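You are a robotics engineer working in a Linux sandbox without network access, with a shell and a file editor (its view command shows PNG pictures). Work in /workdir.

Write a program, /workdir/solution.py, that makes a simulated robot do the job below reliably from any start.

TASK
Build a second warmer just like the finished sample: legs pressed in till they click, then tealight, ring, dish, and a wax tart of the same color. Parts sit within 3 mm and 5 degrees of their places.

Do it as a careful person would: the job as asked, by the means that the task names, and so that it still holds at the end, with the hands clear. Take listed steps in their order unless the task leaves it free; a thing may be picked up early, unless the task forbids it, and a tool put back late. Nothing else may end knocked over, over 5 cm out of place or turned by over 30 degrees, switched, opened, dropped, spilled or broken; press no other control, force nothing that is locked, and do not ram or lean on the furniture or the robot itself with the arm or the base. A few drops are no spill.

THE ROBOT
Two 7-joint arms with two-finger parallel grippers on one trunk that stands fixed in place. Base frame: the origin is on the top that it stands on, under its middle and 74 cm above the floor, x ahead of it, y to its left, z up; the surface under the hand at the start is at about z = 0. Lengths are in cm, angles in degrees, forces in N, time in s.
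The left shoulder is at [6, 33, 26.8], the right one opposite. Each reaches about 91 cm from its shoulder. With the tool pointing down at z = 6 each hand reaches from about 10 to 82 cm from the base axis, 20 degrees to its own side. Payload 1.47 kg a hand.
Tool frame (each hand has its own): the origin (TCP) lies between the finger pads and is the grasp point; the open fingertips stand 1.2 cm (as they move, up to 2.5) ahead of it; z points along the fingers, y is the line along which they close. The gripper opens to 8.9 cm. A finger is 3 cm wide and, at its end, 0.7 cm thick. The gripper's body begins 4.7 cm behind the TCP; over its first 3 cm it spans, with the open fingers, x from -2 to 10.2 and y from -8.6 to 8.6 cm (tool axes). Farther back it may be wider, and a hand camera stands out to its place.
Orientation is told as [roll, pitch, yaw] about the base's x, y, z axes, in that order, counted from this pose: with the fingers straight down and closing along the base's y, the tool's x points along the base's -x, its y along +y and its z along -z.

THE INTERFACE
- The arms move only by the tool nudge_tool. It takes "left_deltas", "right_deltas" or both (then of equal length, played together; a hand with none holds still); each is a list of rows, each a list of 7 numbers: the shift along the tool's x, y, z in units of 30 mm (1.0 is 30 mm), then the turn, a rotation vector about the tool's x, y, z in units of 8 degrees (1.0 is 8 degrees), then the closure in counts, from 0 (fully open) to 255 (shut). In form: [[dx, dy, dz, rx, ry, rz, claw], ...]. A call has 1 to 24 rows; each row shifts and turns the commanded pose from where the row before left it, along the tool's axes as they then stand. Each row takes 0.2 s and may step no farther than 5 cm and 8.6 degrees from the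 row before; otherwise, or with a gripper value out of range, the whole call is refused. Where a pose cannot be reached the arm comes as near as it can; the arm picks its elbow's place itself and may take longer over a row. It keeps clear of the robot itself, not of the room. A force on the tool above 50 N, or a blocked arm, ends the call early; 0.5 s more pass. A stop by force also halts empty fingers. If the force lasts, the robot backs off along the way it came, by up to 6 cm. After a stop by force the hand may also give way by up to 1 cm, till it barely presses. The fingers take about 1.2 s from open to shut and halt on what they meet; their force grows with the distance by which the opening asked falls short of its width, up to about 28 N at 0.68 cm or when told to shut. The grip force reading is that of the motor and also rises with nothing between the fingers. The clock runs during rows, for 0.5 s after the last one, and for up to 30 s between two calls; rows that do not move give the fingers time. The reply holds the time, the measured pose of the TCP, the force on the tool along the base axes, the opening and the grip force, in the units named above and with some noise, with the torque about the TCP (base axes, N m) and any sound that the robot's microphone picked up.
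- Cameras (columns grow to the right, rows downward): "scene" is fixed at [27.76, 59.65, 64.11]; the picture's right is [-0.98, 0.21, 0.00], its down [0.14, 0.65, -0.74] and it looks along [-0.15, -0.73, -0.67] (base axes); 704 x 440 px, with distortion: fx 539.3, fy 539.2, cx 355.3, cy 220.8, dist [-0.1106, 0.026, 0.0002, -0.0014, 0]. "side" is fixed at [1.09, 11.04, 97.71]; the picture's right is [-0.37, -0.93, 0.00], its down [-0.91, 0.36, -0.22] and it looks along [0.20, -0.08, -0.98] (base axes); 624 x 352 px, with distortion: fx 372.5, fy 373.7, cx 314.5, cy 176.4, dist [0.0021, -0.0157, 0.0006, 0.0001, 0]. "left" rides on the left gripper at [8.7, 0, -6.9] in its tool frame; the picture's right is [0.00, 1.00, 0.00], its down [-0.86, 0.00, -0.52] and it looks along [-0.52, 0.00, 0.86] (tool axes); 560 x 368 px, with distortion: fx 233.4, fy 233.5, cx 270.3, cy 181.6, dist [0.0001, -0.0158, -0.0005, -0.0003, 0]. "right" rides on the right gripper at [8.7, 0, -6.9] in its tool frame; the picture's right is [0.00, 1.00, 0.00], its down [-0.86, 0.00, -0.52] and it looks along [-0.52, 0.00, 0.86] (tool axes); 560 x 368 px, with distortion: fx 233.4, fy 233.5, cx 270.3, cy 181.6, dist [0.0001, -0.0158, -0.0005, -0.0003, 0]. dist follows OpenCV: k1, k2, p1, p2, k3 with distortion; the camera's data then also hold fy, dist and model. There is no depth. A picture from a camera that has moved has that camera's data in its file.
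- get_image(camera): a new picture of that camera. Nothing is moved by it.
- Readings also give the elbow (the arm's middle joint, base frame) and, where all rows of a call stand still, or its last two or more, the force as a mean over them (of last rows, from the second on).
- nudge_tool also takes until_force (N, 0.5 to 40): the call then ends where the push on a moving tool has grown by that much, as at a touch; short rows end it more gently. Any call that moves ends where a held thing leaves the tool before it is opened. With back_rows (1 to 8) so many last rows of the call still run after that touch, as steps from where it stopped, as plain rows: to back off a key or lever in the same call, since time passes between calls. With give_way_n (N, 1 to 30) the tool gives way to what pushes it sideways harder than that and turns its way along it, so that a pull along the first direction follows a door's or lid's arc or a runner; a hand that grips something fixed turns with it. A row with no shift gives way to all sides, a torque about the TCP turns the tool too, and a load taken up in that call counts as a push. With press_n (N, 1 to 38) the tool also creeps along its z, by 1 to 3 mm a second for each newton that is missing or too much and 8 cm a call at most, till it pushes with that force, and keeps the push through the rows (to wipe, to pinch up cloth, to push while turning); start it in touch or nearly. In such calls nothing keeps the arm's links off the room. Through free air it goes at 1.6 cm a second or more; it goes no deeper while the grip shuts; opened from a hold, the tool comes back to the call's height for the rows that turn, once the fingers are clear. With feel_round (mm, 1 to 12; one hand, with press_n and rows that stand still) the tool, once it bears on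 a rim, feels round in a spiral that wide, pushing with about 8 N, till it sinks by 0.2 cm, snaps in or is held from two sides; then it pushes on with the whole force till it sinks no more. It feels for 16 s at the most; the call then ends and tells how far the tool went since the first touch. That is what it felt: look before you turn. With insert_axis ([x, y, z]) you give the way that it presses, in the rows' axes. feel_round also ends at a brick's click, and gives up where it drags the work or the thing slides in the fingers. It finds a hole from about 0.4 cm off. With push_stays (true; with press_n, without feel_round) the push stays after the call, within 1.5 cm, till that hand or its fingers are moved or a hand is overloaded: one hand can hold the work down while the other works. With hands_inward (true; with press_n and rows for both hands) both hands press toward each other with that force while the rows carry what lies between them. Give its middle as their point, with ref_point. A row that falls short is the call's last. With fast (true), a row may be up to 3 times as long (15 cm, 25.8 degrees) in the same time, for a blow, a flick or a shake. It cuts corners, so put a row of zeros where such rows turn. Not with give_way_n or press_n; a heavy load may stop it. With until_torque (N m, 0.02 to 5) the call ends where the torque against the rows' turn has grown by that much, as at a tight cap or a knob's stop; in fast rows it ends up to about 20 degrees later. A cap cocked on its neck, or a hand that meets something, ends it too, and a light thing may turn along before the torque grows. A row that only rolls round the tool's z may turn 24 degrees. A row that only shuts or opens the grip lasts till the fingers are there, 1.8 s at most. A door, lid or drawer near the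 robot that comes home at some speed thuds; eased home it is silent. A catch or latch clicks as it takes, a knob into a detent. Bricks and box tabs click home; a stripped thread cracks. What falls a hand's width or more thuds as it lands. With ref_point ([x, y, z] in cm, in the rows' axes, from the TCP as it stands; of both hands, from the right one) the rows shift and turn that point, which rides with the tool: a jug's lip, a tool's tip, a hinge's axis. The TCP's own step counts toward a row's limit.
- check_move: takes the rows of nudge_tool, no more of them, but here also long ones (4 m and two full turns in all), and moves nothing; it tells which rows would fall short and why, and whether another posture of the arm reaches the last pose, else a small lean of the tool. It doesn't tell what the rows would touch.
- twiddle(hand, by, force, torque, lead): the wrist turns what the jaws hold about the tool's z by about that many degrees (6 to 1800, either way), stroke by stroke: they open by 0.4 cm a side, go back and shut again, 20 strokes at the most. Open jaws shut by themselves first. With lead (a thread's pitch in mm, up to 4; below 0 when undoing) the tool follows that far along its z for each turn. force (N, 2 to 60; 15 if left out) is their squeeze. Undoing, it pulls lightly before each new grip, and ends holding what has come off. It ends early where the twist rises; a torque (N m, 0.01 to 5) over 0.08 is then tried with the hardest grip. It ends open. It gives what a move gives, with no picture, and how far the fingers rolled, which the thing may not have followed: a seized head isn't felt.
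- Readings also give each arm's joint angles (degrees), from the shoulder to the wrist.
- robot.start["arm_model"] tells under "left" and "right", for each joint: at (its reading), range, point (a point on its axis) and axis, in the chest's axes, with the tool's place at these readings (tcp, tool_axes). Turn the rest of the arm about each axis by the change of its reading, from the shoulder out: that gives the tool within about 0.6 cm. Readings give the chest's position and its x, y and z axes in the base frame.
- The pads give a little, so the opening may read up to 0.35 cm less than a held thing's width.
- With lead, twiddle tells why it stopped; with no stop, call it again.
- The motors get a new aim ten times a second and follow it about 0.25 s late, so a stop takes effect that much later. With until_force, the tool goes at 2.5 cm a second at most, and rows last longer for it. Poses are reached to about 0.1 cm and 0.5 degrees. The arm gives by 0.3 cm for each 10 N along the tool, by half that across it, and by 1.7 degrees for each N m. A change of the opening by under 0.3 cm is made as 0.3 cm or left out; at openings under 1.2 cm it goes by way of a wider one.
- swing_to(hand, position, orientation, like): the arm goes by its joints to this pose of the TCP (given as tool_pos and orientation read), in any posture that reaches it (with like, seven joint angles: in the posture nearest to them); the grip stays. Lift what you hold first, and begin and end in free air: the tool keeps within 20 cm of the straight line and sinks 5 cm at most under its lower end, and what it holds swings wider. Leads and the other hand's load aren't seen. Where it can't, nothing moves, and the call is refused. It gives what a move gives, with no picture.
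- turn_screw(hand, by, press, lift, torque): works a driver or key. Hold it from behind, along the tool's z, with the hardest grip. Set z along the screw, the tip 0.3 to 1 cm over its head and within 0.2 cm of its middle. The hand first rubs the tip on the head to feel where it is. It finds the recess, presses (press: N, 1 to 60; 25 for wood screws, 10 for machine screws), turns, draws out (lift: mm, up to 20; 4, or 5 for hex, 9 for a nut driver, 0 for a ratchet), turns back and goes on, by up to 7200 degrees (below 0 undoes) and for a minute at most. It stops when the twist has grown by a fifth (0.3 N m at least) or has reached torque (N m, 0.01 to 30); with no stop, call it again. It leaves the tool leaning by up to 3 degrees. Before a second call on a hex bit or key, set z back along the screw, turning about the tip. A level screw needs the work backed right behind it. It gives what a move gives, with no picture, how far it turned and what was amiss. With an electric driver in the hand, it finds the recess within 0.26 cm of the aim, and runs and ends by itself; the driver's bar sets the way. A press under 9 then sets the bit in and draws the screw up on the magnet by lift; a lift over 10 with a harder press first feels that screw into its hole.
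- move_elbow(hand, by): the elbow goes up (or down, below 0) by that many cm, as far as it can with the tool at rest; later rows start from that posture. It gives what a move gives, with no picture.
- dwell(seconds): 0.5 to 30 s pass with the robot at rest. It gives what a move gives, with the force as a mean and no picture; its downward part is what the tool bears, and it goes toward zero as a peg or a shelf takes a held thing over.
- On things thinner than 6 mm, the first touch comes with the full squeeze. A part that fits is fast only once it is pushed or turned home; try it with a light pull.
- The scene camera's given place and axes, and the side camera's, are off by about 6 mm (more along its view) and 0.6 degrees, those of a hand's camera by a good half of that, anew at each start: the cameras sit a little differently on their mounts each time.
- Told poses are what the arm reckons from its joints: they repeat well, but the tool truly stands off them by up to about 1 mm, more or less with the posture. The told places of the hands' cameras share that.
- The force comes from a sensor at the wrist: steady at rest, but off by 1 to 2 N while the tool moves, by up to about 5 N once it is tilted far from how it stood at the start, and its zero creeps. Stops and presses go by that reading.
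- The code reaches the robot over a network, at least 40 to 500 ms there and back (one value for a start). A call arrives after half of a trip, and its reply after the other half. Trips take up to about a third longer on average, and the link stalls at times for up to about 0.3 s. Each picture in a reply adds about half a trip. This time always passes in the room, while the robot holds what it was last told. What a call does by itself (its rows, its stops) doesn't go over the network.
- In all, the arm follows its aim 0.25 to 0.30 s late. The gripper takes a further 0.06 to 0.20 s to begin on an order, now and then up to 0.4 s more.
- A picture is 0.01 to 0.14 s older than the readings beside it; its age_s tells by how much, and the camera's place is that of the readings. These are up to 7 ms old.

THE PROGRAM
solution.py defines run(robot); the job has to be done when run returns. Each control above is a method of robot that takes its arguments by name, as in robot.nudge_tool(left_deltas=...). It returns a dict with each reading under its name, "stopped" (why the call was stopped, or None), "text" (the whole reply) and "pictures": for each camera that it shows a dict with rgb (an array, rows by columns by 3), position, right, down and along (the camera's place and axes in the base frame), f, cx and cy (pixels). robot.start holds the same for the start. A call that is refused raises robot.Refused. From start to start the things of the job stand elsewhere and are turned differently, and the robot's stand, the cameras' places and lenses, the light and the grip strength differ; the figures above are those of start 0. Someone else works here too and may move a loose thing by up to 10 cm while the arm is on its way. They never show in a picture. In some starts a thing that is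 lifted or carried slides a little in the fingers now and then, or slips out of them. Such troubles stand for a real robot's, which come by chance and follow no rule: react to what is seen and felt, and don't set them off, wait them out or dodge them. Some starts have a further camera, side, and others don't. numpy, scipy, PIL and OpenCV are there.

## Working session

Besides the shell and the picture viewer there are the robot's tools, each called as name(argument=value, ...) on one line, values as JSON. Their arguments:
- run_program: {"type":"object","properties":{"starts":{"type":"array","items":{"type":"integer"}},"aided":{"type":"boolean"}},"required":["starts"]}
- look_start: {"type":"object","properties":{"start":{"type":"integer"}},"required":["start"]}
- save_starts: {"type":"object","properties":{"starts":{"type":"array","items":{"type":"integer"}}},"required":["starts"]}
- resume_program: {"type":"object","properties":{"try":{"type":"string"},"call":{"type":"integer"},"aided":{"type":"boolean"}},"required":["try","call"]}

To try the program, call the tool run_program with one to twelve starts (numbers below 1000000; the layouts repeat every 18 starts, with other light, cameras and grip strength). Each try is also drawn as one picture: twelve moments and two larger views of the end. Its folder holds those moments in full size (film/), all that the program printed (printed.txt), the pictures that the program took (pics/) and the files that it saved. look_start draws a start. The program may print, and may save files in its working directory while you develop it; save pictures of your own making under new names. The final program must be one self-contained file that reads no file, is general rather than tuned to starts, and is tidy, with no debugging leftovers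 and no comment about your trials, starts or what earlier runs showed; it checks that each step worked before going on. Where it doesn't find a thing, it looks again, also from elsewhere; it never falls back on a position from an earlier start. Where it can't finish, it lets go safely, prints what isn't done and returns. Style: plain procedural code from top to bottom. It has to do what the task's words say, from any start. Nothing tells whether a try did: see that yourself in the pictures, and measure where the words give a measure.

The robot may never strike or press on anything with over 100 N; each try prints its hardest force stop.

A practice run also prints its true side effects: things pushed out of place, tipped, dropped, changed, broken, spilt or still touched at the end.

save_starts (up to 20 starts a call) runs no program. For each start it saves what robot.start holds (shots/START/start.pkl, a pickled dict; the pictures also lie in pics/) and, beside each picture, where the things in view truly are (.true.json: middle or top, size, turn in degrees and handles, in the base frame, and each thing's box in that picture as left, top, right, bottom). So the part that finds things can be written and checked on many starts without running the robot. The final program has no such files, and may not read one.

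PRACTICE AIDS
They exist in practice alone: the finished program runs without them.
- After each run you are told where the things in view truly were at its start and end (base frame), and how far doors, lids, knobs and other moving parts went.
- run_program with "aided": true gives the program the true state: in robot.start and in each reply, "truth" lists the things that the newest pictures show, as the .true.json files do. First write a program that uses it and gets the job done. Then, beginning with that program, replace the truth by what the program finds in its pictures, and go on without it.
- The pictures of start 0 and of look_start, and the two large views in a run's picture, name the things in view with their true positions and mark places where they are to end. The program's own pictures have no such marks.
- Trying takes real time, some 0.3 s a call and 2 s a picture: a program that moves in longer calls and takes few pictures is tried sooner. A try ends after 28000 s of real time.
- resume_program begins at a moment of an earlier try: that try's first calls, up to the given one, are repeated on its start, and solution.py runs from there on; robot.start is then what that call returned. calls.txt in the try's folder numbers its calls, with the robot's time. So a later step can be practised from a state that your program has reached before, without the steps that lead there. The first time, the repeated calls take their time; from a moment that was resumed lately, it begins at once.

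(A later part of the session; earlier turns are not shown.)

```bash
cd /workdir; sed -n 1,420p dev/p4_job.py
```

```text
# ---------------------------------------------------------------- finding the things

def survey():
    """Look over the whole table with both hands, each time from other places, and note where things seem to be."""
    shift = (0, 1, -1)[now.surveys % 3]
    now.surveys += 1
    pictures = []
    for hand in HANDS:
        for x, y, yaw in SURVEY_VIEWS:
            position = np.array([x + 3 * shift, (y - 4 * shift) * SIDE[hand], 38.0])
            if go_to(hand, (position, tool_axes((yaw + 12 * shift) * SIDE[hand], 25))):
                pictures.append(look(hand))
    if not pictures:
        raise Setback("the hands could not look over the table")
    now.overview = pictures
    samples = [position for _, position in spot("sample", now.overview) if not now.filled or gap(position, now.base[0]) > 9]
    if not samples:
        raise Setback("the sample was not found")
    now.sample = samples[0]
    now.wax = wax_color(now.overview, now.sample + 15 * UP) if now.wax is None else now.wax
    if now.wax is None:
        raise Setback("the color of the sample's tart could not be told")
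    found = {name: loose_spots(name, now.overview) for name in ("base", "fallen leg", *PARTS)}
    if not found["base"] and not now.base:
        raise Setback("the base was not found")
    now.standing = [position for score, position in found["leg"] if score > 0.3]
    found["leg"] += [(0.3 * score, position) for score, position in found.pop("fallen leg")]
    now.sightings = {name: likeliest(name, spots) for name, spots in found.items()}
    now.base = now.base or (now.sightings["base"][0], np.eye(3))
    now.bulk = map_bulky_things(now.overview, [now.sample, now.base[0], *now.sightings["base"][:1], *ROBOT_FEET])
    note("survey", now.sample, now.wax, "standing", len(now.standing), *[f"{k} {found[k][0][0]:.2f} {found[k][0][1][:2].round()}" for k in found if found[k] and k != "sample"])  # dev


def likeliest(name, spots):
    """The few best of these places; those that were searched in vain count less, those near a drop more."""
    def worth(spot):
        score, position = spot
        score *= 0.4 ** sum(kind == name and gap(position, other) < 5 for kind, other in now.searched)
        return score * (1 + 2 * any(kind == name and gap(position, other) < 25 for kind, other in now.drops))

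    return [position for _, position in sorted(spots, key=worth, reverse=True)[:4]]


def is_loose(position, name):
    """Whether a thing seen here is on its own, rather than a part of the sample, the robot or the work."""
    in_work = name != "base" and now.filled and gap(position, now.base[0]) < 5
    return min(gap(position, other) for other in (now.sample, *ROBOT_FEET)) > 6.5 and not in_work


def was_dropped(kind):
    return any(other == kind for other, _ in now.drops)


def loose_spots(name, pictures, middle=(35, 0), reach=100):
    """Like spot, for things that are on their own."""
    looks = "dropped tealight" if name == "tealight" and was_dropped(name) else name
    return [(score, position) for score, position in spot(looks, pictures, middle, reach) if is_loose(position, name)]


def moved_edges(edges, offset):
    return [edge._replace(at=tuple(np.add(edge.at, offset))) for edge in edges]


def work_edges(with_dish=True):
    """The edges of the warmer as far as it is built, from the bottom up."""
    gone = [HOLES[hole] for hole in now.filled]
    edges = [edge for edge in EDGES["base"] if edge.at not in gone]
    if "tealight" in now.placed:
        edges = edges[:2] + moved_edges(EDGES["tealight"], PARTS["tealight"].seat * UP)
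    for hole in gone:
        edges += moved_edges(EDGES["leg"], hole + PARTS["leg"].seat * UP)
    if "ring" in now.placed:
        edges += [Edge(((4.5, 9.6), (4.5, 10.4)), "blue", 1, FAR, solid=True), Edge(((4.5, 10.4),), "light", 0, NEAR)]
        edges += [Edge(((0.33, 10.4),), "light", -1, at=hole, weight=2.0) for hole in HOLES]
        edges += [Edge(((2.5, 10.4),), "light", 0)] * ("dish" not in now.placed)
    if "dish" in now.placed and with_dish:
        edges += moved_edges(EDGES["dish"], PARTS["dish"].seat * UP)
    return edges


def measure_work(picture):
    """Measure the warmer near where it stood before, and tell whether it was there."""
    quality, pose = fit(work_edges(), [picture], [(now.base[0] * [1, 1, 0], now.base[1])], (0.5, 0.5, 0.1, 0, 0, 3))
    note("work", quality, pose[0], bearing(pose[1][:, 0]) % 120, truth="base")  # dev
    now.lost = quality < 0.42
    now.base = now.base if now.lost else pose
    return not now.lost


def find_work():
    """Find the base, with all that is on it, wherever it stands now."""
    hands = [hand for hand in HANDS if not now.load or hand != now.load.hand]
    for attempt in range(4):
        for position in [now.base[0]] + now.sightings["base"][:2] * (attempt > 1):
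            picture = look_at(position + 3 * UP, 26 + 4 * attempt, hands, (effort, at_wind(90), effort, at_wind(270))[attempt])
            if measure_work(picture):
                return
            for _, guess in loose_spots("base", [picture], position, 14)[:2]:
                quality, pose = fit_any_turn(work_edges(), [picture], [(guess, np.eye(3))], (1, 1, 0.3, 0, 0, 10))
                note("find work", quality, pose[0], bearing(pose[1][:, 0]) % 120, truth="base")  # dev
                if quality > 0.55:
                    now.base, now.lost = pose, False
                    return
        if attempt:
            survey()
    raise Setback("the base was not found")


def calibrate(hand):
    """Learn how the camera truly sits on the hand, from the base seen at four turns of the wrist."""
    pictures = [look_at(now.base[0] + 2.4 * UP, distance, [hand], at_wind(wind))
                for wind, distance in ((50, 17), (135, 24), (225, 17), (310, 24))]
    flat = now.base[0] * [1, 1, 0], now.base[1]
    quality, pose = refine(EDGES["base"], pictures, flat, (1, 1, 0, 0, 0, 10), 22, calibrate=True)
    note("calibrate", hand, quality, now.mount[hand], pose[0], truth="base")  # dev
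    if quality < 0.75:
        now.mount[hand], now.lost = np.zeros(6), True
        raise Setback("the views of the base do not agree")
    now.base = pose
    now.calibrated.add(hand)


def get_ready():
    if not now.base:
        survey()
    if now.lost:
        find_work()
    for hand in HANDS[::-1]:
        if hand not in now.calibrated:
            calibrate(hand)


def tilt_of(pose):
    return float(np.degrees(np.arccos(np.clip(pose[1][2, 2], -1, 1))))


def is_upright(pose):
    return tilt_of(pose) < 37


def is_lying(pose):
    return 37 <= tilt_of(pose) < 143


def resting(kind, tilt):
    """The pose of a part that rests on the table at the origin, with its top tipped this far toward -x."""
    part, axes = PARTS[kind], turn("y", -tilt)
    return (part.radius if 45 < tilt < 135 else part.height / 2) * UP - part.height / 2 * axes[:, 2], axes


def middle_of(kind, pose):
    return place(pose, PARTS[kind].height / 2 * UP)


def leeway(kind, pose):
    """How freely a loose part's pose may be fitted: most parts stand flat on the table."""
    if kind == "ring" or pose[0][2] > 1.5 or not is_upright(pose):
        return 0.5, 0.5, 0.2, 2, 2, 3
    return 0.5, 0.5, 0, 0, 0, 0


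def spots_near(kind, picture, near):
    return sorted(loose_spots(kind, [picture], near, 13), key=lambda entry: gap(entry[1], near) / 40 - entry[0])


def recognize(kind, picture, near):
    """The pose of a loose part in the picture, within reach of a position, or None."""
    for _, position in spots_near(kind, picture, near)[:3]:
        if kind == "ring":
            guesses = [(position + height * UP, np.eye(3)) for height in (0, 1)]
            guesses += [(position + 0.6 * UP, spin(0.15 * heading(way))) for way in range(0, 360, 45)]
            quality, pose = fit_any_turn(EDGES[kind], [picture], guesses, (1, 1, 0.6, 5, 5, 10))
        else:
            guess = position + (1.3 if kind == "leg" else 0) * UP, np.eye(3)
            quality, pose = fit(EDGES[kind], [picture], [guess], (1, 1, 0, 0, 0, 0))
        note("recognize", kind, quality, pose[0], truth=kind)  # dev
        if quality > (0.65 if kind == "leg" else 0.5):
            return pose
    return None


def recognize_dropped(kind, picture, near):
    """The pose of a part that may have landed any way up, or None, and pictures from all round it."""
    rests = [resting(kind, tilt) for tilt in LANDINGS[kind]]
    landings = [(rest, angle) for rest in rests for angle in range(0, 360, 30 if is_lying(rest) else 360)]
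    for position in [position for score, position in spots_near(kind, picture, near) if score > 0.2][:2]:
        pictures = [look_at(position + UP, 19, HANDS, from_side(position, heading(way))) for way in (0, 120, 240)]
        fits = [refine(DROPPED_EDGES[kind], pictures, chain((middle, turn("z", angle)), rest),
                       (1, 1, 0.1, 0, 0, 15) if is_lying(rest) else (1, 1, 0, 0, 0, 0), 10)
                for _, middle in loose_spots(kind, pictures, position, 4)[:1] for rest, angle in landings]
        quality, pose = max(fits, key=lambda result: result[0], default=(0, None))
        note("dropped", kind, quality, "rival", max([q for q, p in fits if p[1][:, 2] @ pose[1][:, 2] < 0.8], default=0), pose and tilt_of(pose), pose and pose[1][:, 2], pose and middle_of(kind, pose))  # dev
        if pose and quality > (0.35 if is_lying(pose) else 0.45):
            return pose, pictures
    return None, [picture]


def leg_in_base(picture):
    """The pose of a leg that has dropped into a free hole of the base, or None."""
    for hole in set(range(3)) - set(now.filled):
        seat = seat_pose("leg", hole)
        quality, pose = fit(EDGES["leg"], [picture], [seat], (0.2, 0.2, 0.2, 3, 3, 0), 5)
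        note("leg in base", hole, quality, pose[0] - seat[0])  # dev
        if quality > 0.6 and gap(pose[0], seat[0]) < 0.6:
            return pose[0], seat[1]
    return None


def without_standing_legs(picture):
    """A copy of the picture in which the legs that stand in the block, the base and the sample are blanked out."""
    picture = SimpleNamespace(**{**vars(picture), "clear": picture.clear.copy()})
    for position in [leg * [1, 1, 0] for leg in now.standing] + [place(now.base, HOLES[hole]) for hole in now.filled]:
        cover(picture, cylinder(0.9, 2, 11) + position)
    cover(picture, cylinder(4.5, 5, 14) + now.sample)
    return picture


def recognize_fallen_leg(picture, near):
    """The pose of a leg that lies near this position, or None, and pictures from both its sides."""
    bar = brass_bar(without_standing_legs(picture), near, 16)
    if bar is None:
        return None, [picture]
    middle, side = bar.mean(0), unit(np.cross(bar[1] - bar[0], UP))
    pictures = [without_standing_legs(look_at(middle, 20, HANDS, from_side(middle, way))) for way in (side, -side)]
    bars = [brass_bar(picture, middle, 10) for picture in pictures]
    axes = [(bar.mean(0), unit(bar[1] - bar[0])) for bar in bars if bar is not None]
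    if len(axes) == 2:
        axes.append(cross_bars(pictures, bars))
    guesses = [lying(middle - 4.3 * way, way) for middle, direction in axes for way in (direction, -direction)]
    fits = [refine(EDGES["leg"], pictures, guess, (1, 1, 1, 10, 10, 10), 8) for guess in guesses]
    quality, pose = max(fits, key=lambda result: result[0], default=(0, None))
    note("fallen", *[round(q, 2) for q, _ in fits], pose and pose[1][:, 2], pose and place(pose, 4.6 * UP), truth=pose and "lying")  # dev
    return lying(pose[0], pose[1][:, 2]) if quality > 0.55 and not is_upright(pose) else None, pictures


def recognize_leg(picture, near, surveyed):
    """The same for any leg, but one that has been dropped comes before those in the block."""
    pose = leg_in_base(picture) if gap(near, now.base[0]) < 15 else None
    if pose:
        return pose, [picture]
    if len(now.filled) + len(now.standing) < 3:
        pose, pictures = recognize_fallen_leg(picture, near)
        if pose:
            return pose, pictures
    pose = recognize("leg", picture, near)
    block_moved = pose and not surveyed and all(gap(leg, pose[0]) > 1.8 for leg in now.standing)
    return None if block_moved else pose, [picture]


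def find_part(kind):
    """Look at a loose part from near; where it is gone, look again from farther, then everywhere.
    Gives its pose and the pictures of it."""
    for attempt in range(3):
        if attempt:
            find_work()
            survey()
        for position, distance in product(now.sightings[kind][:1 + attempt], (22, 34)):
            picture = look_at(position + PARTS[kind].height / 2 * UP, distance)
            if kind == "leg":
                pose, pictures = recognize_leg(picture, position, attempt > 0)
            elif kind in DROPPED_EDGES and was_dropped(kind):
                pose, pictures = recognize_dropped(kind, picture, position)
            else:
                pose, pictures = recognize(kind, picture, position), [picture]
            if pose:
                middle = middle_of(kind, pose) * [1, 1, 0]
                others = [other for other in now.sightings[kind] if gap(other, middle) > 2.5]
                if not is_upright(pose) or gap(middle, now.base[0]) < 5:
                    others = [other for other in others if other is not position]
                now.sightings[kind] = [middle] + others
                return pose, pictures
            now.searched.append((kind, position))
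    raise Setback(f"the {kind} was not found")


# ---------------------------------------------------------------- choosing grips

def held_pose(kind, lean, side=1, twist=0):
    """Where an upright part is to sit in the tool frame.  Its x axis points to the camera's side;
    the ring is held by its wall, on either side and at a twist from midway between two holes."""
    part, axes = PARTS[kind], tool_axes(180, lean)
    tips = max(part.height - part.depth, 0.12 + 1.6 * abs(np.sin(np.radians(lean)))) * UP
    if kind == "ring":
        tips[1] = 3.25 * side
    elif kind == "leg":
        tips[0] = 1.5 * np.sin(np.radians(lean))
    else:
        tips[0] = 0.6 * np.sign(lean) if lean else 0.4 * (kind != "tart")
    held = inverse((tips - tip_length(part.width) * axes[:, 2], axes))
    return chain(held, (0 * UP, turn("z", 30 * side + twist))) if kind == "ring" else held


def fallen_hold(along, lean, yaw=0):
    """The same for a leg that lies on the table: it is taken this far from its foot, with the hand
    leaning toward its pin (above 0) or its foot, and with the camera toward its foot (yaw 0) or its pin."""
    axes = turn("y", lean) @ tool_axes(yaw)
    tips = (along - 1.5 * np.cos(np.radians(lean)) * np.clip(lean / 25, -1, 1)) * heading(0)
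    tool = off_the_table((tips - tip_length(PARTS["leg"].width) * axes[:, 2], axes), PARTS["leg"].width)
    return chain(inverse(tool), lying(0.68 * UP, heading(0)))


def tipped_hold(kind, tilt, lean):
    """The same for any other part that has tipped over.  A hand that leans far enough takes it
    in a corner of the pads, and can then give it a quarter turn toward upright."""
    axes = tool_axes(180 * (lean > 0), lean)
    corner = -1.6 * np.sign(lean), 0, tip_length(PARTS[kind].width)
    return chain(inverse((0.12 * UP - axes @ corner, axes)), resting(kind, tilt))


def grips(kind, pose):
    """The ways to take a part that is at this pose, as (cost, held pose, whether it is firm, tool poses)."""
    if kind == "leg" and not is_upright(pose):
        firm = product((2.8, 4.0, 5.2, 6.2, 7.2), (-50, -35, -18, 0, 18, 35, 45, 55))
        for (along, lean), yaw in product([*firm, *END_GRIPS], (0, 180)):
            held, cost = fallen_hold(along, lean, yaw), abs(along - 5.5) / 3 + min(abs(lean), abs(lean - 55)) / 25
            yield cost, held, (along, lean) not in END_GRIPS, [off_the_table(chain(pose, inverse(held)), 2.3)]
        return
    if not is_upright(pose):
        holds = [(cost, tipped_hold(kind, tilt_of(pose), lean)) for cost, lean in ((0, 55), (1, 62), (1, -30), (2, -36), (20, 0))]
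    elif kind == "ring":
        holds = [(abs(twist) / 40, held_pose(kind, 0, side, twist)) for side in (1, -1) for twist in (0, -30, 30)]
    else:
        holds = [(abs(lean) / 8, held_pose(kind, lean)) for lean in (0, 15, -15, 30, -30, 42)]
    for cost, held in holds:
        angles = range(0, 360, 360 if is_lying(pose) else 120 if kind == "ring" else 15)
        tools = [chain((pose[0], pose[1] @ turn("z", angle)), inverse(held)) for angle in angles]
        yield cost, held, True, tools
        for tool in tools if kind == "ring" and lean_of(tools[0]) > 4 else ():
            tips = place(tool, tip_length(PARTS[kind].width) * UP)
            level = tips + (tip_length(PARTS[kind].width) - 0.15) * UP, tool_axes(tool_yaw(tool[1]))
            if tips[2] > 1.0:
                yield cost + 6, chain(inverse(level), pose), True, [level]


def lean_of(pose):
    """How far the hand leans at this pose; of a held pose, how far it must lean for the part to be upright."""
    return 180 - tilt_of(pose)


def seats(kind, held):
    """The ways to put a part that is held like this in its place, as (cost, hole, turn on the base)."""
    if lean_of(held) > {"leg": 60, "dish": 20}.get(kind, 8) or (kind == "leg" and inverse(held)[0][2] < 5.5):
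        return []
    if kind == "leg":
        return [(0, hole, angle) for hole in range(3) if hole not in now.filled for angle in range(0, 360, 15)]
    if kind == "tart":
        return [(0, None, angle) for angle in range(0, 360, 15)]
    return [(0, None, angle) for angle in (0, 120, 240)] + [(2, None, angle) for angle in (60, 180, 300)] * (kind == "dish")


def seat_pose(kind, hole=None, angle=0):
    offset = PARTS[kind].seat * UP + (0 if hole is None else HOLES[hole])
    return chain(now.base, (offset, turn("z", angle)))


def seat_choices(hand, kind, held):
    """The seats that this hand might reach, as (cost, hand, hole, turn, tool pose)."""
    part, choices = PARTS[kind], []
    balls = obstacles(None if kind == "leg" else now.base[0])
    for cost, hole, angle in seats(kind, held):
        tool = chain(seat_pose(kind, hole, angle), inverse(held))
        cost += hazard(hand, tool, part.width + 1.5, balls) + strain(hand, raised(tool, part.hover))
        choices.append((cost + 6 * now.misses.count(hand) + abs(wrist_wind(hand, tool) - 180) / 200, hand, hole, angle, tool))
    return choices


def seat_cost(hand, kind, held):
    return min((choice[0] for choice in seat_choices(hand, kind, held)), default=np.inf)


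def can_seat(hand, kind, held):
    """Ask the robot whether this hand could bring a part that is held like this to its seat."""
    make_room(hand)
    return any(checked_route(hand, raised(tool, PARTS[kind].hover), [raised(tool, -0.8)])
               for *_, tool in shortlist(seat_choices(hand, kind, held), 12))


def spare_places(hand, kind, held):
    """Bare places where this hand could set the part down for a better grip, like seat_choices.
    The last resort is the place that it came from."""
    part, balls = PARTS[kind], obstacles()
    choices = [(40, hand, None, None, chain(now.load.source, inverse(held)))]
    if kind == "leg":
        rest, better = lying(np.array([-4.6, 0, 0.68]), heading(0)), fallen_hold(6.2, 55)
    else:
        tilt = next(tilt for tilt in (0, 90, 180) if lean_of(chain(resting(kind, tilt), inverse(held))) < 66 or tilt == 180)
        rest, better = resting(kind, tilt), tipped_hold(kind, tilt, 55) if tilt else held_pose(kind, 0)
    takers = {other: min(seat_cost(other, kind, better if kind == "leg" else held_pose(kind, 0)), 20) for other in HANDS}
    room = np.vstack([circle(radius, 0.5)[::3] for radius in np.arange(1, max(part.radius, -rest[0][0]) + 4)])
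    for x, y in product(range(22, 52, 4), range(-44, 45, 4)):
        position = np.array([x, y, 0.0])
        distance, crowding = gap(position, now.base[0]), 30 * clutter(now.overview, room + position).mean()
        if distance < 13 or crowding > 6:
            continue
        crowding += 2 * sum(gap(position, spare) < 6 for spare in now.spares)
        poses = [chain((position, turn("z", angle)), rest) for angle in range(0, 360, 45)]
        onward = [min(takers[other] + approach_hazard(other, chain(pose, inverse(better)), part.gape, balls) for other in HANDS)
                  for pose in poses]
        for pose, again in zip(poses, onward if is_lying(rest) else [min(onward)] * len(poses)):
            tool = off_the_table(chain(pose, inverse(held)), part.gape)
            cost = crowding + distance / 30 + min(again, 25) + hazard(hand, tool, part.gape, balls)
            choices.append((cost + abs(wrist_wind(hand, tool) - 180) / 200, hand, None, None, tool))
    return choices


def approach_hazard(hand, tool, width, balls):
    return hazard(hand, tool, width, balls) + hazard(hand, backed(tool, 7.5), width, balls) / 2


def crowding_at(tool, kind, gape, pictures):
    """The cost of what lies on the table where the open fingertips would be."""
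    tips = place(tool, [(x, side * (gape / 2 + y), tip_length(gape) - z) for x in np.linspace(-1.9, 1.9, 7)
                        for y, z in ((0, 0), (0.5, 0), (1.1, 0), (1.5, 1.8)) for side in (-1, 1)])
    low = tips[tips[:, 2] < (1.15 if kind == "ring" else 2.7)] * [1, 1, 0] + 0.9 * UP
    if not len(low):
        return 0.0
    return (24 * clutter(pictures + now.overview, low) + 3 * clutter(pictures, low)).sum() / len(tips)
```

```bash
cd /workdir; sed -n 421,900p dev/p4_job.py; cat dev/p9_dev.py
```

```text
def choose_grip(kind, pose, pictures):
    """Bring a hand near the part, for the best grip that is in reach: one that also leads to the seat,
    else one to set the part down from, else one to drag it clear with."""
    gape, balls, choices = PARTS[kind].gape, obstacles(without=pose[0]), []
    if kind == "leg" and not is_upright(pose):
        gape, balls = 2.3, tight_obstacles()
    for (cost, held, firm, tools), hand in product(grips(kind, pose), HANDS):
        onward = seat_cost(hand, kind, held) if firm else 11
        if firm and (kind != "leg" or not is_upright(pose)):
            onward = min(onward, 7 - cost / 2)
        for tool in tools if onward < np.inf else ():
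            risk = approach_hazard(hand, tool, gape, balls)
            if risk < np.inf:
                risk += crowding_at(tool, kind, gape, pictures) * (1 if is_upright(pose) else 2)
                choices.append((cost + onward + risk + effort(hand, tool), hand, held, tool, firm))
    seatable = {}
    for _, hand, held, tool, firm in shortlist(choices, 40):
        if kind == "leg" and is_upright(pose):
            if (hand, id(held)) not in seatable:
                seatable[hand, id(held)] = can_seat(hand, kind, held)
            if not seatable[hand, id(held)]:
                continue
        if go_to(hand, backed(tool, max(7.5, PARTS[kind].hover * (pose[0][2] > 1.5))), [tool, raised(tool, 4)]):
            note("grip", kind, hand, "cost", _, "yaw", tool_yaw(tool[1]), "lean", lean_of(tool), "crowd", crowding_at(tool, kind, gape, pictures), "at", inverse(held)[0], firm)  # dev
            set_opening(hand, gape)
            return hand, held, tool, firm
    out_of_reach(f"no hand can reach the {kind}")


# ---------------------------------------------------------------- handling the parts

def lower(hand, goal, force, slow):
    """Go to the goal, the last part slowly, but stop at a touch.  Gives the way that is left."""
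    way = now.aim[hand][0] - goal[0]
    length = np.linalg.norm(way)
    if length < slow + 0.1 or move(hand, [(goal[0] + way * slow / length, goal[1])], 0.6, until_force=force + 1):
        move(hand, [goal], 0.1, until_force=force)
    return float(np.linalg.norm(measured(hand)[0] - goal[0]))


def give_up(hand, tool, text):
    """Note a pose as one that did not work, so that the next try goes another way."""
    now.failures.append((hand, tool))
    raise Setback(text)


def close_on(kind, hand, held, tool):
    """Have a last look at the part, and shut the fingers on it.  Gives its pose."""
    pose = chain(tool, held)
    tipped = kind != "leg" and not is_upright(pose)
    quality, seen = fit((DROPPED_EDGES if tipped else EDGES)[kind], [look(hand)], [pose], leeway(kind, pose))
    note("pregrasp", kind, quality, seen[0], truth=kind)  # dev
    if quality < (0.28 if tipped else 0.45):
        give_up(hand, tool, f"the {kind} is no longer where it was")
    if is_lying(pose):
        pose = lying(seen[0], seen[1][:, 2])
    else:
        pose = seen if kind == "ring" else (seen[0], pose[1])
    tool = off_the_table(chain(pose, inverse(held)), opening(hand))
    move(hand, [backed(tool, 4.5 if kind == "leg" else 2.5)], 2.0, until_force=6)
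    short = np.inf if now.reading["stopped"] else lower(hand, tool, 4, 0.6)
    if short > (0.13 if kind == "ring" and now.reading["stopped"] else 0.3):
        give_up(hand, tool, f"the fingers did not get round the {kind}")
    set_opening(hand, 0)
    return pose


def lift(kind, hand, pose):
    """Check that the fingers hold the part, which is at this pose, and lift it clear."""
    if abs(opening(hand) - PARTS[kind].width) > 0.35:
        give_up(hand, measured(hand), f"the fingers did not close on the {kind}")
    now.load = SimpleNamespace(kind=kind, hand=hand, pose=chain(inverse(measured(hand)), pose), source=pose, awkward=False)
    now.on_warmer = False
    now.standing = [leg for leg in now.standing if kind != "leg" or gap(leg, pose[0]) > 2]
    now.sightings[kind] = [other for other in now.sightings[kind] if gap(other, middle_of(kind, pose)) > 2.5]
    move(hand, [raised(now.aim[hand], 3.0)], 1.5)
    check_load()


def drag_clear(hand, pose, pictures):
    """Slide a lying leg, held by its end, toward where there is most room round it."""
    tool, balls = now.aim[hand], tight_obstacles()

    def cost(way):
        swept = place(pose, np.outer(np.arange(0.5, 9, 0.7), UP))[:, None] + np.outer(np.arange(1, 7, 0.7), way)
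        risk = min(hazard(hand, (tool[0] + 4.5 * way, tool[1]), 3.0, balls), 20) + 60 * max(0, 0.4 - room_around(swept, balls))
        return 20 * clutter(pictures, swept[:, 2:] * [1, 1, 0] + 0.7 * UP).mean() + risk

    way = min((heading(bearing(pose[1][:, 2]) + angle) for angle in range(0, 360, 30)), key=cost)
    move(hand, [(tool[0] + 4.5 * way + 0.1 * UP, tool[1])], 0.5, until_force=6)
    note("drag", way, opening(hand), measured(hand)[0] - tool[0])  # dev
    now.sightings["leg"].insert(0, (middle_of("leg", pose) + measured(hand)[0] - tool[0]) * [1, 1, 0])
    let_go(hand, 1.5)


def pick_up(kind):
    """Find a loose part and take it; a leg that lies too near to something is dragged clear first."""
    for _ in range(3):
        if now.lost:
            find_work()
        pose, pictures = find_part(kind)
        hand, held, tool, firm = choose_grip(kind, pose, pictures)
        now.lost = not is_upright(pose) and gap(middle_of(kind, pose), now.base[0]) < 12
        pose = close_on(kind, hand, held, tool)
        if firm:
            lift(kind, hand, pose)
            return
        drag_clear(hand, pose, pictures)
    raise Setback(f"the {kind} could not be got clear")


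def check_load():
    """Where the load is gone from the fingers, note where to look for it."""
    load = now.load
    if load and opening(load.hand) < PARTS[load.kind].width - 0.6:
        now.load, below = None, measured(load.hand)[0] * [1, 1, 0]
        now.sightings[load.kind].insert(0, below)
        now.drops.append((load.kind, below))
        now.on_warmer = load.kind != "leg" and gap(below, now.base[0]) < 8
        if load.kind == "leg" and is_upright(load.source) and gap(below, load.source[0]) < 1:
            now.standing.append(load.source[0])
        raise Setback(f"the {load.kind} slipped out of the fingers")


def carry_to(choices):
    """Carry the load to just over the best of these places that is in reach."""
    hover = PARTS[now.load.kind].hover
    for _, hand, hole, angle, tool in shortlist(choices):
        if go_to(hand, raised(tool, hover), [raised(tool, -0.8)]):
            return hole, angle, tool
    return None


def line_up(hole, angle):
    """Bring the load exactly over its seat, and give the tool's pose for the seated part."""
    hand, kind = now.load.hand, now.load.kind
    for _ in range(3):
        picture = look(hand)
        tool = chain(seat_pose(kind, hole, angle), inverse(now.load.pose))
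        if not measure_work(picture):
            give_up(hand, tool, "the warmer is no longer where it was")
        tool = chain(seat_pose(kind, hole, angle), inverse(now.load.pose))
        off = gap(tool[0], picture.tool[0]) + 5 * np.linalg.norm(spin_between(tool[1], picture.tool[1]))
        move(hand, [raised(tool, PARTS[kind].hover)])
        check_load()
        if off < 0.6:
            return tool
    give_up(hand, tool, f"the {kind} could not be lined up")


def let_go(hand, wider):
    """Open the fingers a little, and draw the hand up and away."""
    now.load = None
    set_opening(hand, min(opening(hand) + wider, FULL_OPENING))
    move(hand, [backed(now.aim[hand], 1.5)], 0.5)
    move(hand, [raised(backed(now.aim[hand], 3.5), 4.0)])


def feel_in(tool):
    """Lower the load until it rests in its seat; where it meets a rim first, try a little to each side."""
    hand, kind = now.load.hand, now.load.kind
    for radius, way in [(0, 0)] + list(product((0.13, 0.26), (0, 180, 90, 270))):
        goal = tool[0] + radius * heading(tool_yaw(tool[1]) + way), tool[1]
        move(hand, [raised(goal, 1.6)], 0.6, until_force=4)
        left = lower(hand, raised(goal, -0.6), 3, 2.2) - 0.6
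        note("feel", kind, radius, way, "left", left, bool(now.reading["stopped"]), "off", (measured(hand)[0] - goal[0])[:2])  # dev
        check_load()
        if not now.reading["stopped"] or left > 2:
            break
        if left < (0.5 if kind == "tealight" else 0.42) or now.clicked:
            return
        move(hand, [raised(now.aim[hand], 0.8)], 0.4)
    move(hand, [raised(now.aim[hand], PARTS[kind].hover)], 2.0)
    now.load.awkward = kind == "tealight"
    give_up(hand, tool, f"the {kind} did not go into its seat")


def press(hand, deepest):
    """Press straight down until there is a click, then ease off.  The arm bends aside under the
    load, so each step steers it back."""
    start, at_rest = measured(hand), np.array(now.reading[hand + "_ft_force"])
    shift, twist = np.zeros(3), np.zeros(3)
    for _ in range(25):
        (position, axes), force = measured(hand), now.reading[hand + "_ft_force"] - at_rest
        if now.clicked or force[2] > 42 or start[0][2] - position[2] > deepest:
            break
        step = np.r_[(start[0] - position + 0.015 * force)[:2], -0.17]
        swing = 0.7 * spin_between(axes, start[1])
        nudge(hand, step, swing)
        shift, twist = shift + step, twist + swing
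    note("press", _, position - start[0], "F", force, now.clicked)  # dev
    nudge(hand, (measured(hand)[0] - start[0]) * UP - shift, -twist)


def press_on_shoulder(hole):
    """Take a leg that stands in its hole by its pin, and press it home with the fingertips."""
    held = (LEG_SHOULDER + 0.45 + tip_length(0.6)) * UP, tool_axes(180)
    choices = []
    for hand, angle in product(HANDS, range(0, 360, 15)):
        tool = chain(seat_pose("leg", hole, angle), inverse(held))
        choices.append((hazard(hand, tool, 3.2, obstacles(without=tool[0])) + effort(hand, tool), hand, angle, tool))
    for _, hand, angle, tool in shortlist(choices):
        if go_to(hand, raised(tool, 4.0), [raised(tool, -1.5)]):
            set_opening(hand, 3.2)
            measure_work(look(hand))
            lower(hand, chain(seat_pose("leg", hole, angle), inverse(held)), 3, 1.0)
            set_opening(hand, 0)
            has_pin = opening(hand) > 0.25
            note("pin", opening(hand))  # dev
            if has_pin:
                press(hand, 1.0)
            let_go(hand, 2.6)
            if not has_pin:
                now.filled.remove(hole)
                now.sightings["leg"].insert(0, now.base[0])
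                raise Setback("the leg did not stay in its hole")
            return


def press_leg_in(hole, tool):
    hand = now.load.hand
    feel_in(tool)
    press(hand, 0.45)
    now.filled.append(hole)
    let_go(hand, 2.0)


def set_on_seat(tool):
    """Lower the load onto its seat and let go.  Where the fingers meet the warmer first, as they do
    in the dish, the load is let go from there."""
    hand, kind = now.load.hand, now.load.kind
    short = max(0, FINGER_STOP.get(kind, 0) - lowest_tip(tool, opening(hand)))
    move(hand, [raised(tool, max(12.0 - PARTS[kind].seat, 3.5))], 2.0)
    check_load()
    feel_in(raised(tool, short))
    move(hand, [raised(now.aim[hand], 0.35 if short and kind == "tart" else 0.05)], 0.2)
    now.on_warmer = True
    let_go(hand, 0.35 if kind == "tart" else 0.7)


def set_down():
    """Put the load on a bare place of the table."""
    hand, kind = now.load.hand, now.load.kind
    choice = carry_to(spare_places(hand, kind, now.load.pose))
    if not choice:
        out_of_reach(f"there is no place to set the {kind} down")
    pose = chain(choice[2], now.load.pose)
    look(hand)
    tool = off_the_table(chain(pose, inverse(now.load.pose)), opening(hand))
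    left = lower(hand, raised(tool, -0.2), 3, 1.5)
    note("set down", kind, "left", left, pose[0])  # dev
    check_load()
    if left > 0.7:
        give_up(hand, tool, f"something lies where the {kind} was to be set down")
    now.sightings[kind].insert(0, middle_of(kind, pose) * [1, 1, 0])
    now.spares.append(now.sightings[kind][0])
    if kind == "leg" and is_upright(pose):
        now.standing.append(pose[0])
    let_go(hand, 1.2)


def inspect(kind, view_cost):
    """Look at a part on the warmer: gives how well it was seen, its pose, and whether it sits right."""
    picture = look_at(seat_pose(kind)[0] + PARTS[kind].height * UP, 22, HANDS, view_cost)
    now.placed.append(kind)
    measure_work(picture)
    now.placed.pop()
    seat = seat_pose(kind)
    quality, pose = fit(EDGES[kind], [picture], [seat], (0.3, 0.3, 0.1, 5, 5, 3 * (kind == "ring")))
    note("seated", kind, quality, pose[0] - seat[0], tilt_of(pose), pose[0], truth=kind)  # dev
    in_place = gap(pose[0], seat[0]) < 0.3 and pose[0][2] < seat[0][2] + 0.35 and tilt_of(pose) < 5
    return quality, pose, quality > 0.45 and (in_place or kind == "tart")


def install_leg(count):
    """Go on until this many legs have clicked home."""
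    if len(now.filled) < count:
        hole, _, tool = fetch("leg")
        press_leg_in(hole, tool)
    if not now.clicked:
        press_on_shoulder(now.filled[-1])
    if not now.clicked:
        raise Setback("the leg did not click")


def fetch(kind):
    """Bring a part over its seat, by way of the table where one grip will not do."""
    for _ in range(4):
        if not now.load:
            pick_up(kind)
        elif now.lost:
            find_work()
        now.clicked = False
        hand = now.load.hand
        if not now.load.awkward and seat_cost(hand, kind, now.load.pose) < np.inf:
            choice = carry_to(seat_choices(hand, kind, now.load.pose))
            if choice:
                return choice[0], choice[1], line_up(*choice[:2])
            now.misses.append(hand)
        set_down()
    raise Setback(f"the {kind} could not be brought to the warmer")


def take_back(kind, pose):
    """Take a part that does not sit right off the warmer, with the fingers between the legs."""
    held = held_pose(kind, 0)
    choices = [choice for hand in HANDS for choice in seat_choices(hand, kind, held)]
    for _, hand, _, angle, _ in shortlist([(cost + effort(hand, tool), hand, *rest, tool) for cost, hand, *rest, tool in choices]):
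        axes = pose[1] @ turn("z", angle) if kind == "ring" else seat_pose(kind, None, angle)[1]
        tool = chain((pose[0], axes), inverse(held))
        if go_to(hand, raised(tool, PARTS[kind].hover), [tool]):
            set_opening(hand, PARTS[kind].gape)
            lift(kind, hand, close_on(kind, hand, held, tool))
            return


def install(kind):
    """Put a part on its seat, unless it has dropped there, and look whether it sits right."""
    if not now.on_warmer:
        set_on_seat(fetch(kind)[2])
    for view_cost in (effort, at_wind(90), at_wind(270)):
        quality, pose, sits = inspect(kind, view_cost)
        if sits:
            now.placed.append(kind)
            now.on_warmer = False
            return
        if now.lost:
            find_work()
    if quality > 0.45:
        take_back(kind, pose)
    else:
        now.on_warmer = False
        now.sightings[kind].append(now.base[0])
    raise Setback(f"the {kind} did not sit right")


def slide_tart(position, way):
    """Slide the tart along the floor of the dish, with the shut fingertips resting on its top."""
    top, balls = position + (PARTS["tart"].height + tip_length(0)) * UP, obstacles(without=position)
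    tools = [(hand, (top, tool_axes(yaw))) for hand, yaw in product(HANDS, range(0, 360, 15))]
    for _, hand, tool in shortlist([(hazard(hand, tool, 0, balls) + effort(hand, tool), hand, tool) for hand, tool in tools]):
        if go_to(hand, raised(tool, 3.0), [raised(tool, -0.8)]):
            set_opening(hand, 0)
            lower(hand, raised(tool, -0.5), 2, 1.2)
            touched = now.reading["stopped"]
            if touched:
                play(hand, [[0, 0, 0, 0, 0, 0, now.claw[hand]]] * 3, press_n=2.5)
                now.aim[hand] = measured(hand)
                move(hand, [(now.aim[hand][0] + way, now.aim[hand][1])], 0.06, press_n=2.5)
                now.aim[hand] = measured(hand)
            move(hand, [raised(now.aim[hand], 4.0)], 1.0)
            set_opening(hand, 5.0)
            return
    out_of_reach("no hand can reach the tart")


def center_tart():
    """See to it that the tart stands in the middle, both of the dish and of the whole warmer."""
    for view_cost in (effort, effort, at_wind(90), effort):
        picture = look_at(seat_pose("tart")[0] + PARTS["tart"].height * UP, 18, HANDS, view_cost)
        if not measure_work(picture):
            find_work()
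            continue
        now.base = fit(work_edges(with_dish=False), [picture], [now.base], (0.3, 0.3, 0.1, 0, 0, 2))[1]
        (_, dish), (quality, tart) = (fit(EDGES[kind], [picture], [seat_pose(kind)], (0.5, 0.5, 0, 0, 0, 0), 15)
                                      for kind in ("dish", "tart"))
        way = ((now.base[0] + dish[0]) / 2 - tart[0]) * [1, 1, 0]
        note("center", quality, "dish", (dish[0] - now.base[0])[:2], "tart", (tart[0] - now.base[0])[:2], np.linalg.norm(way))  # dev
        if quality > 0.4 and np.linalg.norm(way) < 0.14:
            return
        if quality > 0.4:
            slide_tart(tart[0], way)
    raise Setback("the tart is not in the middle of the dish")


def recover():
    """Come to a state from which the next try can begin."""
    for hand in set(HANDS) - now.parked:
        now.aim[hand] = measured(hand)
        if not now.load or now.load.hand != hand:
            set_opening(hand, max(opening(hand) + 0.8, 3.2))
        if now.aim[hand][0][2] < 20:
            move(hand, [raised(now.aim[hand], 5.0)], 1.5)
        if now.reading[hand + "_joint angles"][5] < 0:
            unwind(hand)
        elif now.reading[hand + "_elbow"][2] < 32:
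            raise_elbow(hand)


def persist(step, *arguments):
    """Do a step, trying again after each setback, and tell whether it was done."""
    now.misses = []
    for attempt in range(8):
        try:
            if attempt:
                recover()
            check_load()
            step(*arguments)
            return True
        except (Setback, now.robot.Refused) as setback:
            print(f"Setback: {setback}.")
    return False


def put_away():
    """Be rid of the load: on a bare place, or else straight down from where the hand is."""
    hand = now.load.hand
    try:
        set_down()
    except Setback:
        if now.load:
            position, axes = measured(hand)
            now.aim[hand] = position, axes
            lower(hand, off_the_table((position * [1, 1, 0], axes), opening(hand)), 3, 3.0)
            let_go(hand, 1.2)


def tidy_up():
    recover()
    if now.load:
        put_away()
    for hand in HANDS:
        park(hand)


def run(robot):
    vars(now).update(robot=robot, reading=robot.start, claw=dict.fromkeys(HANDS, 0), parked=set(), calibrated=set(),
                     mount=dict.fromkeys(HANDS, np.zeros(6)), base=None, lost=True, wax=None, surveys=0, failures=[],
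                     searched=[], drops=[], spares=[], parking=list(PARKING),
                     filled=[], placed=[], load=None, on_warmer=False, clicked=False)
    now.aim = {hand: measured(hand) for hand in HANDS}
    for hand in HANDS:
        move(hand, [raised(now.aim[hand], max(0, 36 - now.aim[hand][0][2]))])
    steps = [("finding the parts", get_ready)] + [(f"leg {count}", install_leg, count) for count in (1, 2, 3)]
    steps += [(kind, install, kind) for kind in ("tealight", "ring", "dish", "tart")] + [("centering the tart", center_tart)]
    while steps and persist(*steps[0][1:]):
        steps.pop(0)
    persist(tidy_up)
    print("Not done: " + ", ".join(step[0] for step in steps) + "." if steps else "The warmer is built.")


import pickle, time, traceback
_shots=[]; _truth=[None]
_NAME={'base':'warmer base','ring':'warmer ring','dish':'warmer dish','tealight':'tall tealight','tart':'pink wax tart','leg':'brass leg','lying':'brass leg'}
def note(*a,truth=None):
    def f(x):
        if isinstance(x,(float,np.floating)): return f'{x:.2f}'
        if isinstance(x,np.ndarray): return '['+' '.join(f'{v:.2f}' for v in x.ravel())+']'
        return str(x)
    extra=''
    if truth and _truth[0]:
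        ref=[x for x in a if isinstance(x,np.ndarray) and x.shape==(3,)][-1]
        ts=[t for t in _truth[0] if t['name']==_NAME[truth]]
        if ts:
            t=min(ts,key=lambda t:gap(t['centre'],ref)); foot=np.array(t['centre'])-[0,0,t['size'][2]/2*(truth!='lying')]
            extra=f" | err {f(ref-foot)} tilt {t['tilt']} yaw {(t['yaw']+90)%120:.0f}"
    with open('log.txt','a') as o: print(f"{now.reading['t']:.0f} #{len(_shots)-1}",*map(f,a),extra,file=o)
def take_picture(hand):
    r=now.robot.get_image(camera=hand); d=dict(r['pictures'][hand]); d['rgb']=np.array(d['rgb'])
    d.update(hand=hand,tool=measured(hand),opening=opening(hand),truth=r.get('truth'),mount=now.mount[hand].copy(),t=now.reading['t'],base=now.base,filled=list(now.filled),placed=list(now.placed),load=now.load and (now.load.kind,now.load.pose),wax=getattr(now,'wax',None))
    _shots.append(d); _truth[0]=r.get('truth')
    return develop(hand,d,d['tool'],d['opening'])
_run=run; _print=print
def print(*a,**k):
    if 'file' not in k: note('PRINT',*a)
    _print(*a,**k)
def run(robot):
    try: _run(robot)
    finally:
        with open('data.pkl','wb') as o: pickle.dump(_shots,o)
        note('cpu',time.process_time())
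_play=play; _calls=[0]
def play(hand,rows,**o):
    r=_play(hand,rows,**o)
    with open('moves.txt','a') as f: _print(f"{r['t']:.1f}",hand,len(rows),o,r[hand+'_tool_pos'],r[hand+'_orientation'],'F',r[hand+'_ft_force'],'w',r[hand+'_gripper_width'],'q56',*[round(v) for v in r[hand+'_joint angles'][4:6]],'el',round(r[hand+'_elbow'][2]),r.get('heard') or '',r['stopped'] or '',file=f)
    return r
def vnote(*a):
    with open('moves.txt','a') as f: _print(f"{now.reading['t']:.1f}",*[np.round(x,1) if isinstance(x,(float,np.ndarray)) else x for x in a],file=f)

_play2=play; _rng=[None]
def play(hand,rows,**o):
    load=now.load
    if _DROP and load and load.hand==hand and not o and any(rows[0][:6]):
        if _rng[0] is None: _rng[0]=np.random.default_rng(int(abs(now.sample[0]*1000+now.base[0][1]*1e5)))
        if not hasattr(load,'drop_at'):
            p,n,lo,hi=_DROP.get(load.kind,(0,0,1,2))
            load.drop_at=int(_rng[0].integers(lo,hi)) if _rng[0].random()<p and sum(k==load.kind for k,_ in now.drops)<n else 10**9
        if load.drop_at<len(rows) or (load.drop_at<1000 and getattr(load,'lined',0)):
            k=min(load.drop_at,len(rows)-1,20); claw=int(np.interp(opening(hand)+0.9,[0,0.8,1.89,5.41,7.21,8.87],[255,230,200,100,50,0]))
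            _play2(hand,rows[:k]+[r[:6]+[claw] for r in rows[k:k+3]]); r=_play2(hand,[[0]*6+[claw]]*2+[[0]*6+[255]]*8)
            note('FORCED DROP',load.kind,measured(hand)[0]); r['stopped']='forced drop'; _after(load.kind,hand); return r
        load.drop_at-=len(rows)
    return _play2(hand,rows,**o)
_line_up=line_up
def line_up(*a):
    now.load.lined=1
    return _line_up(*a)

def _after(kind,hand):
    if not _truth[0]: return
    now.robot.dwell(seconds=2.5); seen={}
    for cam in ('scene',hand):
        for t in now.robot.get_image(camera=cam).get('truth') or []:
            if t['name'].endswith(kind if kind!='tart' else 'wax tart') and (kind!='leg' or t['tilt']>3): seen[str(t['centre'])]=t
    note('DROP ended',*[f"{t['name'][:6]} {np.round(np.array(t['centre'])-now.base[0]*[1,1,0],1)} tilt {t['tilt']};" for t in seen.values()])
```

```bash
cd /workdir; for k in leg tealight ring dish tart; do echo $k; cat runs/0[2-4]*/log.txt 2>/dev/null | grep " feel $k " | awk '{printf "%.1f\n", $8}' | sort -n | uniq -c | tr '\n' ';'; echo; done; cat dev/flags.sh; cat dev/final_err.py; cat dev/ed.py
```

```text
leg
      2 -0.1;      3 -0.0;     11 0.0;     73 0.1;     45 0.2;     12 0.3;      6 0.4;      6 0.5;      1 0.6;      2 0.7;      5 1.0;      1 2.7;
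tealight
     12 -0.1;      5 -0.0;      8 0.0;      9 0.1;      2 0.2;      4 0.3;      5 0.4;      7 0.5;      4 0.6;      3 0.7;      5 0.8;      6 0.9;      4 1.0;      4 1.1;      5 1.2;      3 1.3;      1 1.5;
ring
      9 -0.0;     28 0.0;      9 0.1;      1 0.5;      1 0.6;      1 0.8;      3 1.0;      2 1.1;      1 1.2;      1 1.3;     17 1.4;
dish
     12 -0.1;     19 -0.0;      9 0.0;      2 0.1;      2 0.3;
tart
     21 -0.1;     11 -0.0;      7 0.0;      1 0.1;      1 0.2;      1 0.3;      1 0.4;
#!/bin/bash
# flags.sh RUNPREFIX : oddities per run
for d in /workdir/runs/$1*; do
python3 - $d <<'PY'
import sys,re
d=sys.argv[1]; q6=[];el=[];q5=[]; bl=0; sh=0
for l in open(d+'/moves.txt'):
    m=re.search(r'q56 (\S+) (\S+) el (\S+)',l)
    if m: q5.append(abs(int(m[1]))); q6.append(int(m[2])); el.append(int(m[3]))
    bl+='blocked' in l or 'above 50' in l
    sh+='fall short' in l
L=open(d+'/log.txt').read()
feel=len(re.findall(r'feel \w+ 0\.\d',L)); F=[float(x) for x in re.findall(r'press \d+ .*? F \[\S+ \S+ (\S+)\]',L)]
print(d.split('/')[-1],'q6min',min(q6),'q5max',max(q5),'elmin',min(el),'blocked',bl,'short',sh,'extra feels',feel,'surveys',L.count(' survey '),'setdowns',L.count('set down'),'press',F,'center',re.findall(r'center.* (\S+) $',L,re.M))
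PY
done
import pickle,sys,glob,numpy as np
for f in sorted(sum([glob.glob(f'/workdir/runs/{a}*/data.pkl') for a in sys.argv[1:]],[])):
    D=pickle.load(open(f,'rb'))
    T=D[-1]['truth']
    if not T: continue
    b=[t for t in T if t['name']=='warmer base']
    if not b: continue
    b=b[0]; out=[]
    for t in T:
        d=np.array(t['centre'])-b['centre']
        if np.hypot(*d[:2])<5 and t is not b:
            if 'leg' in t['name']: continue
            out.append(f"{t['name'].split()[-1]} {d[0]:.2f},{d[1]:.2f} r{np.hypot(*d[:2]):.2f} z{t['centre'][2]:.2f} t{t['tilt']}")
    print(f.split('/')[-2],' | '.join(out))
P0,P1,P2,P3,P4,P9=[f'/workdir/dev/{n}.py' for n in ('p0_head','p1_motion','p2_see','p3_plan','p4_job','p9_dev')]
def sub(p,a,b,n=1):
    s=open(p).read(); assert a in s,(p,a); open(p,'w').write(s.replace(a,b) if n==0 else s.replace(a,b,n))
def redef(p,name,new):
    "replace one top-level function"
    import re
    s=open(p).read(); m=re.search(r'^def '+name+r'\(.*?(?=^\S|\Z)',s,re.S|re.M) 
    a=s.index('def '+name+'('); rest=s[a:]; m=re.search(r'\n\n\n(?=\S)',rest); b=a+m.start()+1 if m else len(s)
    open(p,'w').write(s[:a]+(new.strip('\n')+'\n' if new.strip() else '')+(s[b:] if new.strip() else s[b+2:]))
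```

```bash
cd /workdir; grep -h -A2 -E " feel leg .* left 0\.[4-9]" runs/0[2-4]*/log.txt | cut -c1-150 | head -70; echo; grep -H -B3 -A3 -E " feel ring .* left (0\.[5-9]|1\.)" runs/03[5-9]*/log.txt runs/04*/log.txt | cut -c1-190 | head -80
```

```text
168 #19 feel leg 0 0 left 0.56 True off [-0.01 -0.00] 
174 #19 feel leg 0.13 0 left 0.16 True off [0.03 -0.05] 
179 #19 press 5 [0.01 -0.01 -0.15] F [-1.50 1.00 15.10] True 
--
427 #40 feel leg 0 0 left 0.48 True off [-0.06 0.04] 
434 #40 feel leg 0.13 0 left 0.06 True off [0.05 0.03] 
441 #40 press 7 [-0.01 -0.11 -0.22] F [-1.70 -3.50 22.80] True 
--
272 #30 feel leg 0 0 left 0.45 True off [-0.00 -0.02] 
278 #30 feel leg 0.13 0 left 0.13 True off [0.06 0.03] 
283 #30 press 5 [-0.05 0.04 -0.16] F [-2.10 -2.80 15.10] True 
--
322 #37 feel leg 0 0 left 0.50 True off [0.09 0.05] 
329 #37 feel leg 0.13 0 left -0.11 True off [0.01 -0.02] 
333 #37 press 5 [0.09 0.06 -0.13] F [1.50 1.10 14.30] True 
--
181 #19 feel leg 0 0 left 0.51 True off [-0.01 -0.02] 
187 #19 feel leg 0.13 0 left 0.07 True off [0.05 0.06] 
193 #19 press 7 [0.06 -0.03 -0.27] F [1.20 0.20 19.40] True 
--
357 #26 feel leg 0 0 left 0.51 True off [0.03 -0.02] 
363 #26 feel leg 0.13 0 left 0.72 True off [-0.05 -0.04] 
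370 #26 feel leg 0.13 180 left 0.13 True off [-0.04 0.02] 
375 #26 press 6 [-0.09 -0.01 -0.29] F [-2.40 0.60 18.30] True 
--
436 #29 feel leg 0 0 left 0.43 True off [0.00 0.02] 
441 #29 feel leg 0.13 0 left 1.04 True off [0.01 0.00] 
447 #29 feel leg 0.13 180 left 0.42 True off [0.04 -0.00] 
453 #29 feel leg 0.13 90 left 0.71 True off [0.06 -0.04] 
459 #29 feel leg 0.13 270 left 0.44 True off [-0.07 0.05] 
464 #29 feel leg 0.26 0 left 1.02 True off [0.05 0.02] 
469 #29 feel leg 0.26 180 left 1.01 True off [-0.00 0.03] 
--
252 #25 feel leg 0 0 left 0.54 True off [-0.05 0.08] 
259 #25 feel leg 0.13 0 left -0.06 True off [-0.01 -0.01] 
263 #25 press 5 [-0.09 0.09 -0.14] F [-3.10 0.50 15.10] True 

runs/036_start128/log.txt-332 #34 pregrasp ring 0.98 [37.12 -13.10 0.02] 
runs/036_start128/log.txt-344 #35 load ring 0.86 [0.10 0.01 0.09] in tool [0.02 3.25 2.55] [16.50 3.22 19.16] 
runs/036_start128/log.txt-344 #35 work 0.89 [16.41 3.36 -0.01] 32.67 
runs/036_start128/log.txt:350 #35 feel ring 0 0 left 1.02 True off [-0.03 -0.01] 
runs/036_start128/log.txt-356 #35 feel ring 0.13 0 left 0.47 True off [0.06 -0.03] 
runs/036_start128/log.txt:359 #35 feel ring 0.13 180 left 1.42 True off [0.01 0.10] 
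runs/036_start128/log.txt-365 #35 feel ring 0.13 90 left 0.09 True off [-0.06 -0.03] 
runs/036_start128/log.txt-373 #36 work 0.78 [16.37 3.26 -0.09] 32.76 
runs/036_start128/log.txt-373 #36 seated ring 0.85 [0.04 -0.02 0.02] 0.38 [16.40 3.24 9.52] 
--
runs/037_start134/log.txt-376 #33 pregrasp ring 0.91 [27.06 -21.07 0.98] 
runs/037_start134/log.txt-390 #34 load ring 0.91 [-0.11 -0.05 0.02] in tool [-0.05 -3.34 2.57] [16.35 -3.63 19.13] 
runs/037_start134/log.txt-390 #34 work 0.95 [16.44 -3.68 -0.02] 50.44 
runs/037_start134/log.txt:397 #34 feel ring 0 0 left 0.76 True off [0.02 -0.02] 
runs/037_start134/log.txt-404 #34 feel ring 0.13 0 left 0.06 True off [-0.00 0.02] 
runs/037_start134/log.txt-411 #35 work 0.76 [16.43 -3.72 -0.03] 50.99 
runs/037_start134/log.txt-411 #35 seated ring 0.80 [0.01 -0.02 0.01] 0.21 [16.44 -3.74 9.58] 
--
runs/037_start143/log.txt-364 #31 pregrasp ring 0.96 [62.53 -52.26 -0.04] 
runs/037_start143/log.txt-380 #32 load ring 0.82 [-0.00 -0.02 -0.06] in tool [0.03 -3.26 2.71] [28.50 -33.06 19.21] 
runs/037_start143/log.txt-380 #32 work 0.94 [28.50 -33.04 0.00] 31.63 
runs/037_start143/log.txt:387 #32 feel ring 0 0 left 1.41 True off [0.06 0.02] 
runs/037_start143/log.txt:392 #32 feel ring 0.13 0 left 1.38 True off [-0.05 -0.03] 
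runs/037_start143/log.txt:396 #32 feel ring 0.13 180 left 1.41 True off [0.02 -0.02] 
runs/037_start143/log.txt:400 #32 feel ring 0.13 90 left 1.42 True off [-0.01 0.04] 
runs/037_start143/log.txt:405 #32 feel ring 0.13 270 left 1.38 True off [0.01 -0.07] 
runs/037_start143/log.txt:409 #32 feel ring 0.26 0 left 1.39 True off [-0.02 0.03] 
runs/037_start143/log.txt:413 #32 feel ring 0.26 180 left 1.44 True off [0.02 -0.03] 
runs/037_start143/log.txt:418 #32 feel ring 0.26 90 left 1.37 True off [-0.01 0.03] 
runs/037_start143/log.txt:422 #32 feel ring 0.26 270 left 1.39 True off [-0.02 -0.08] 
runs/037_start143/log.txt-425 #32 PRINT Setback: the ring did not go into its seat. 
runs/037_start143/log.txt-431 #33 load ring 0.90 [0.09 0.07 -0.12] in tool [0.02 -3.37 2.83] [28.54 -32.96 19.09] 
runs/037_start143/log.txt-431 #33 work 0.92 [28.44 -33.02 -0.04] 31.61 
```

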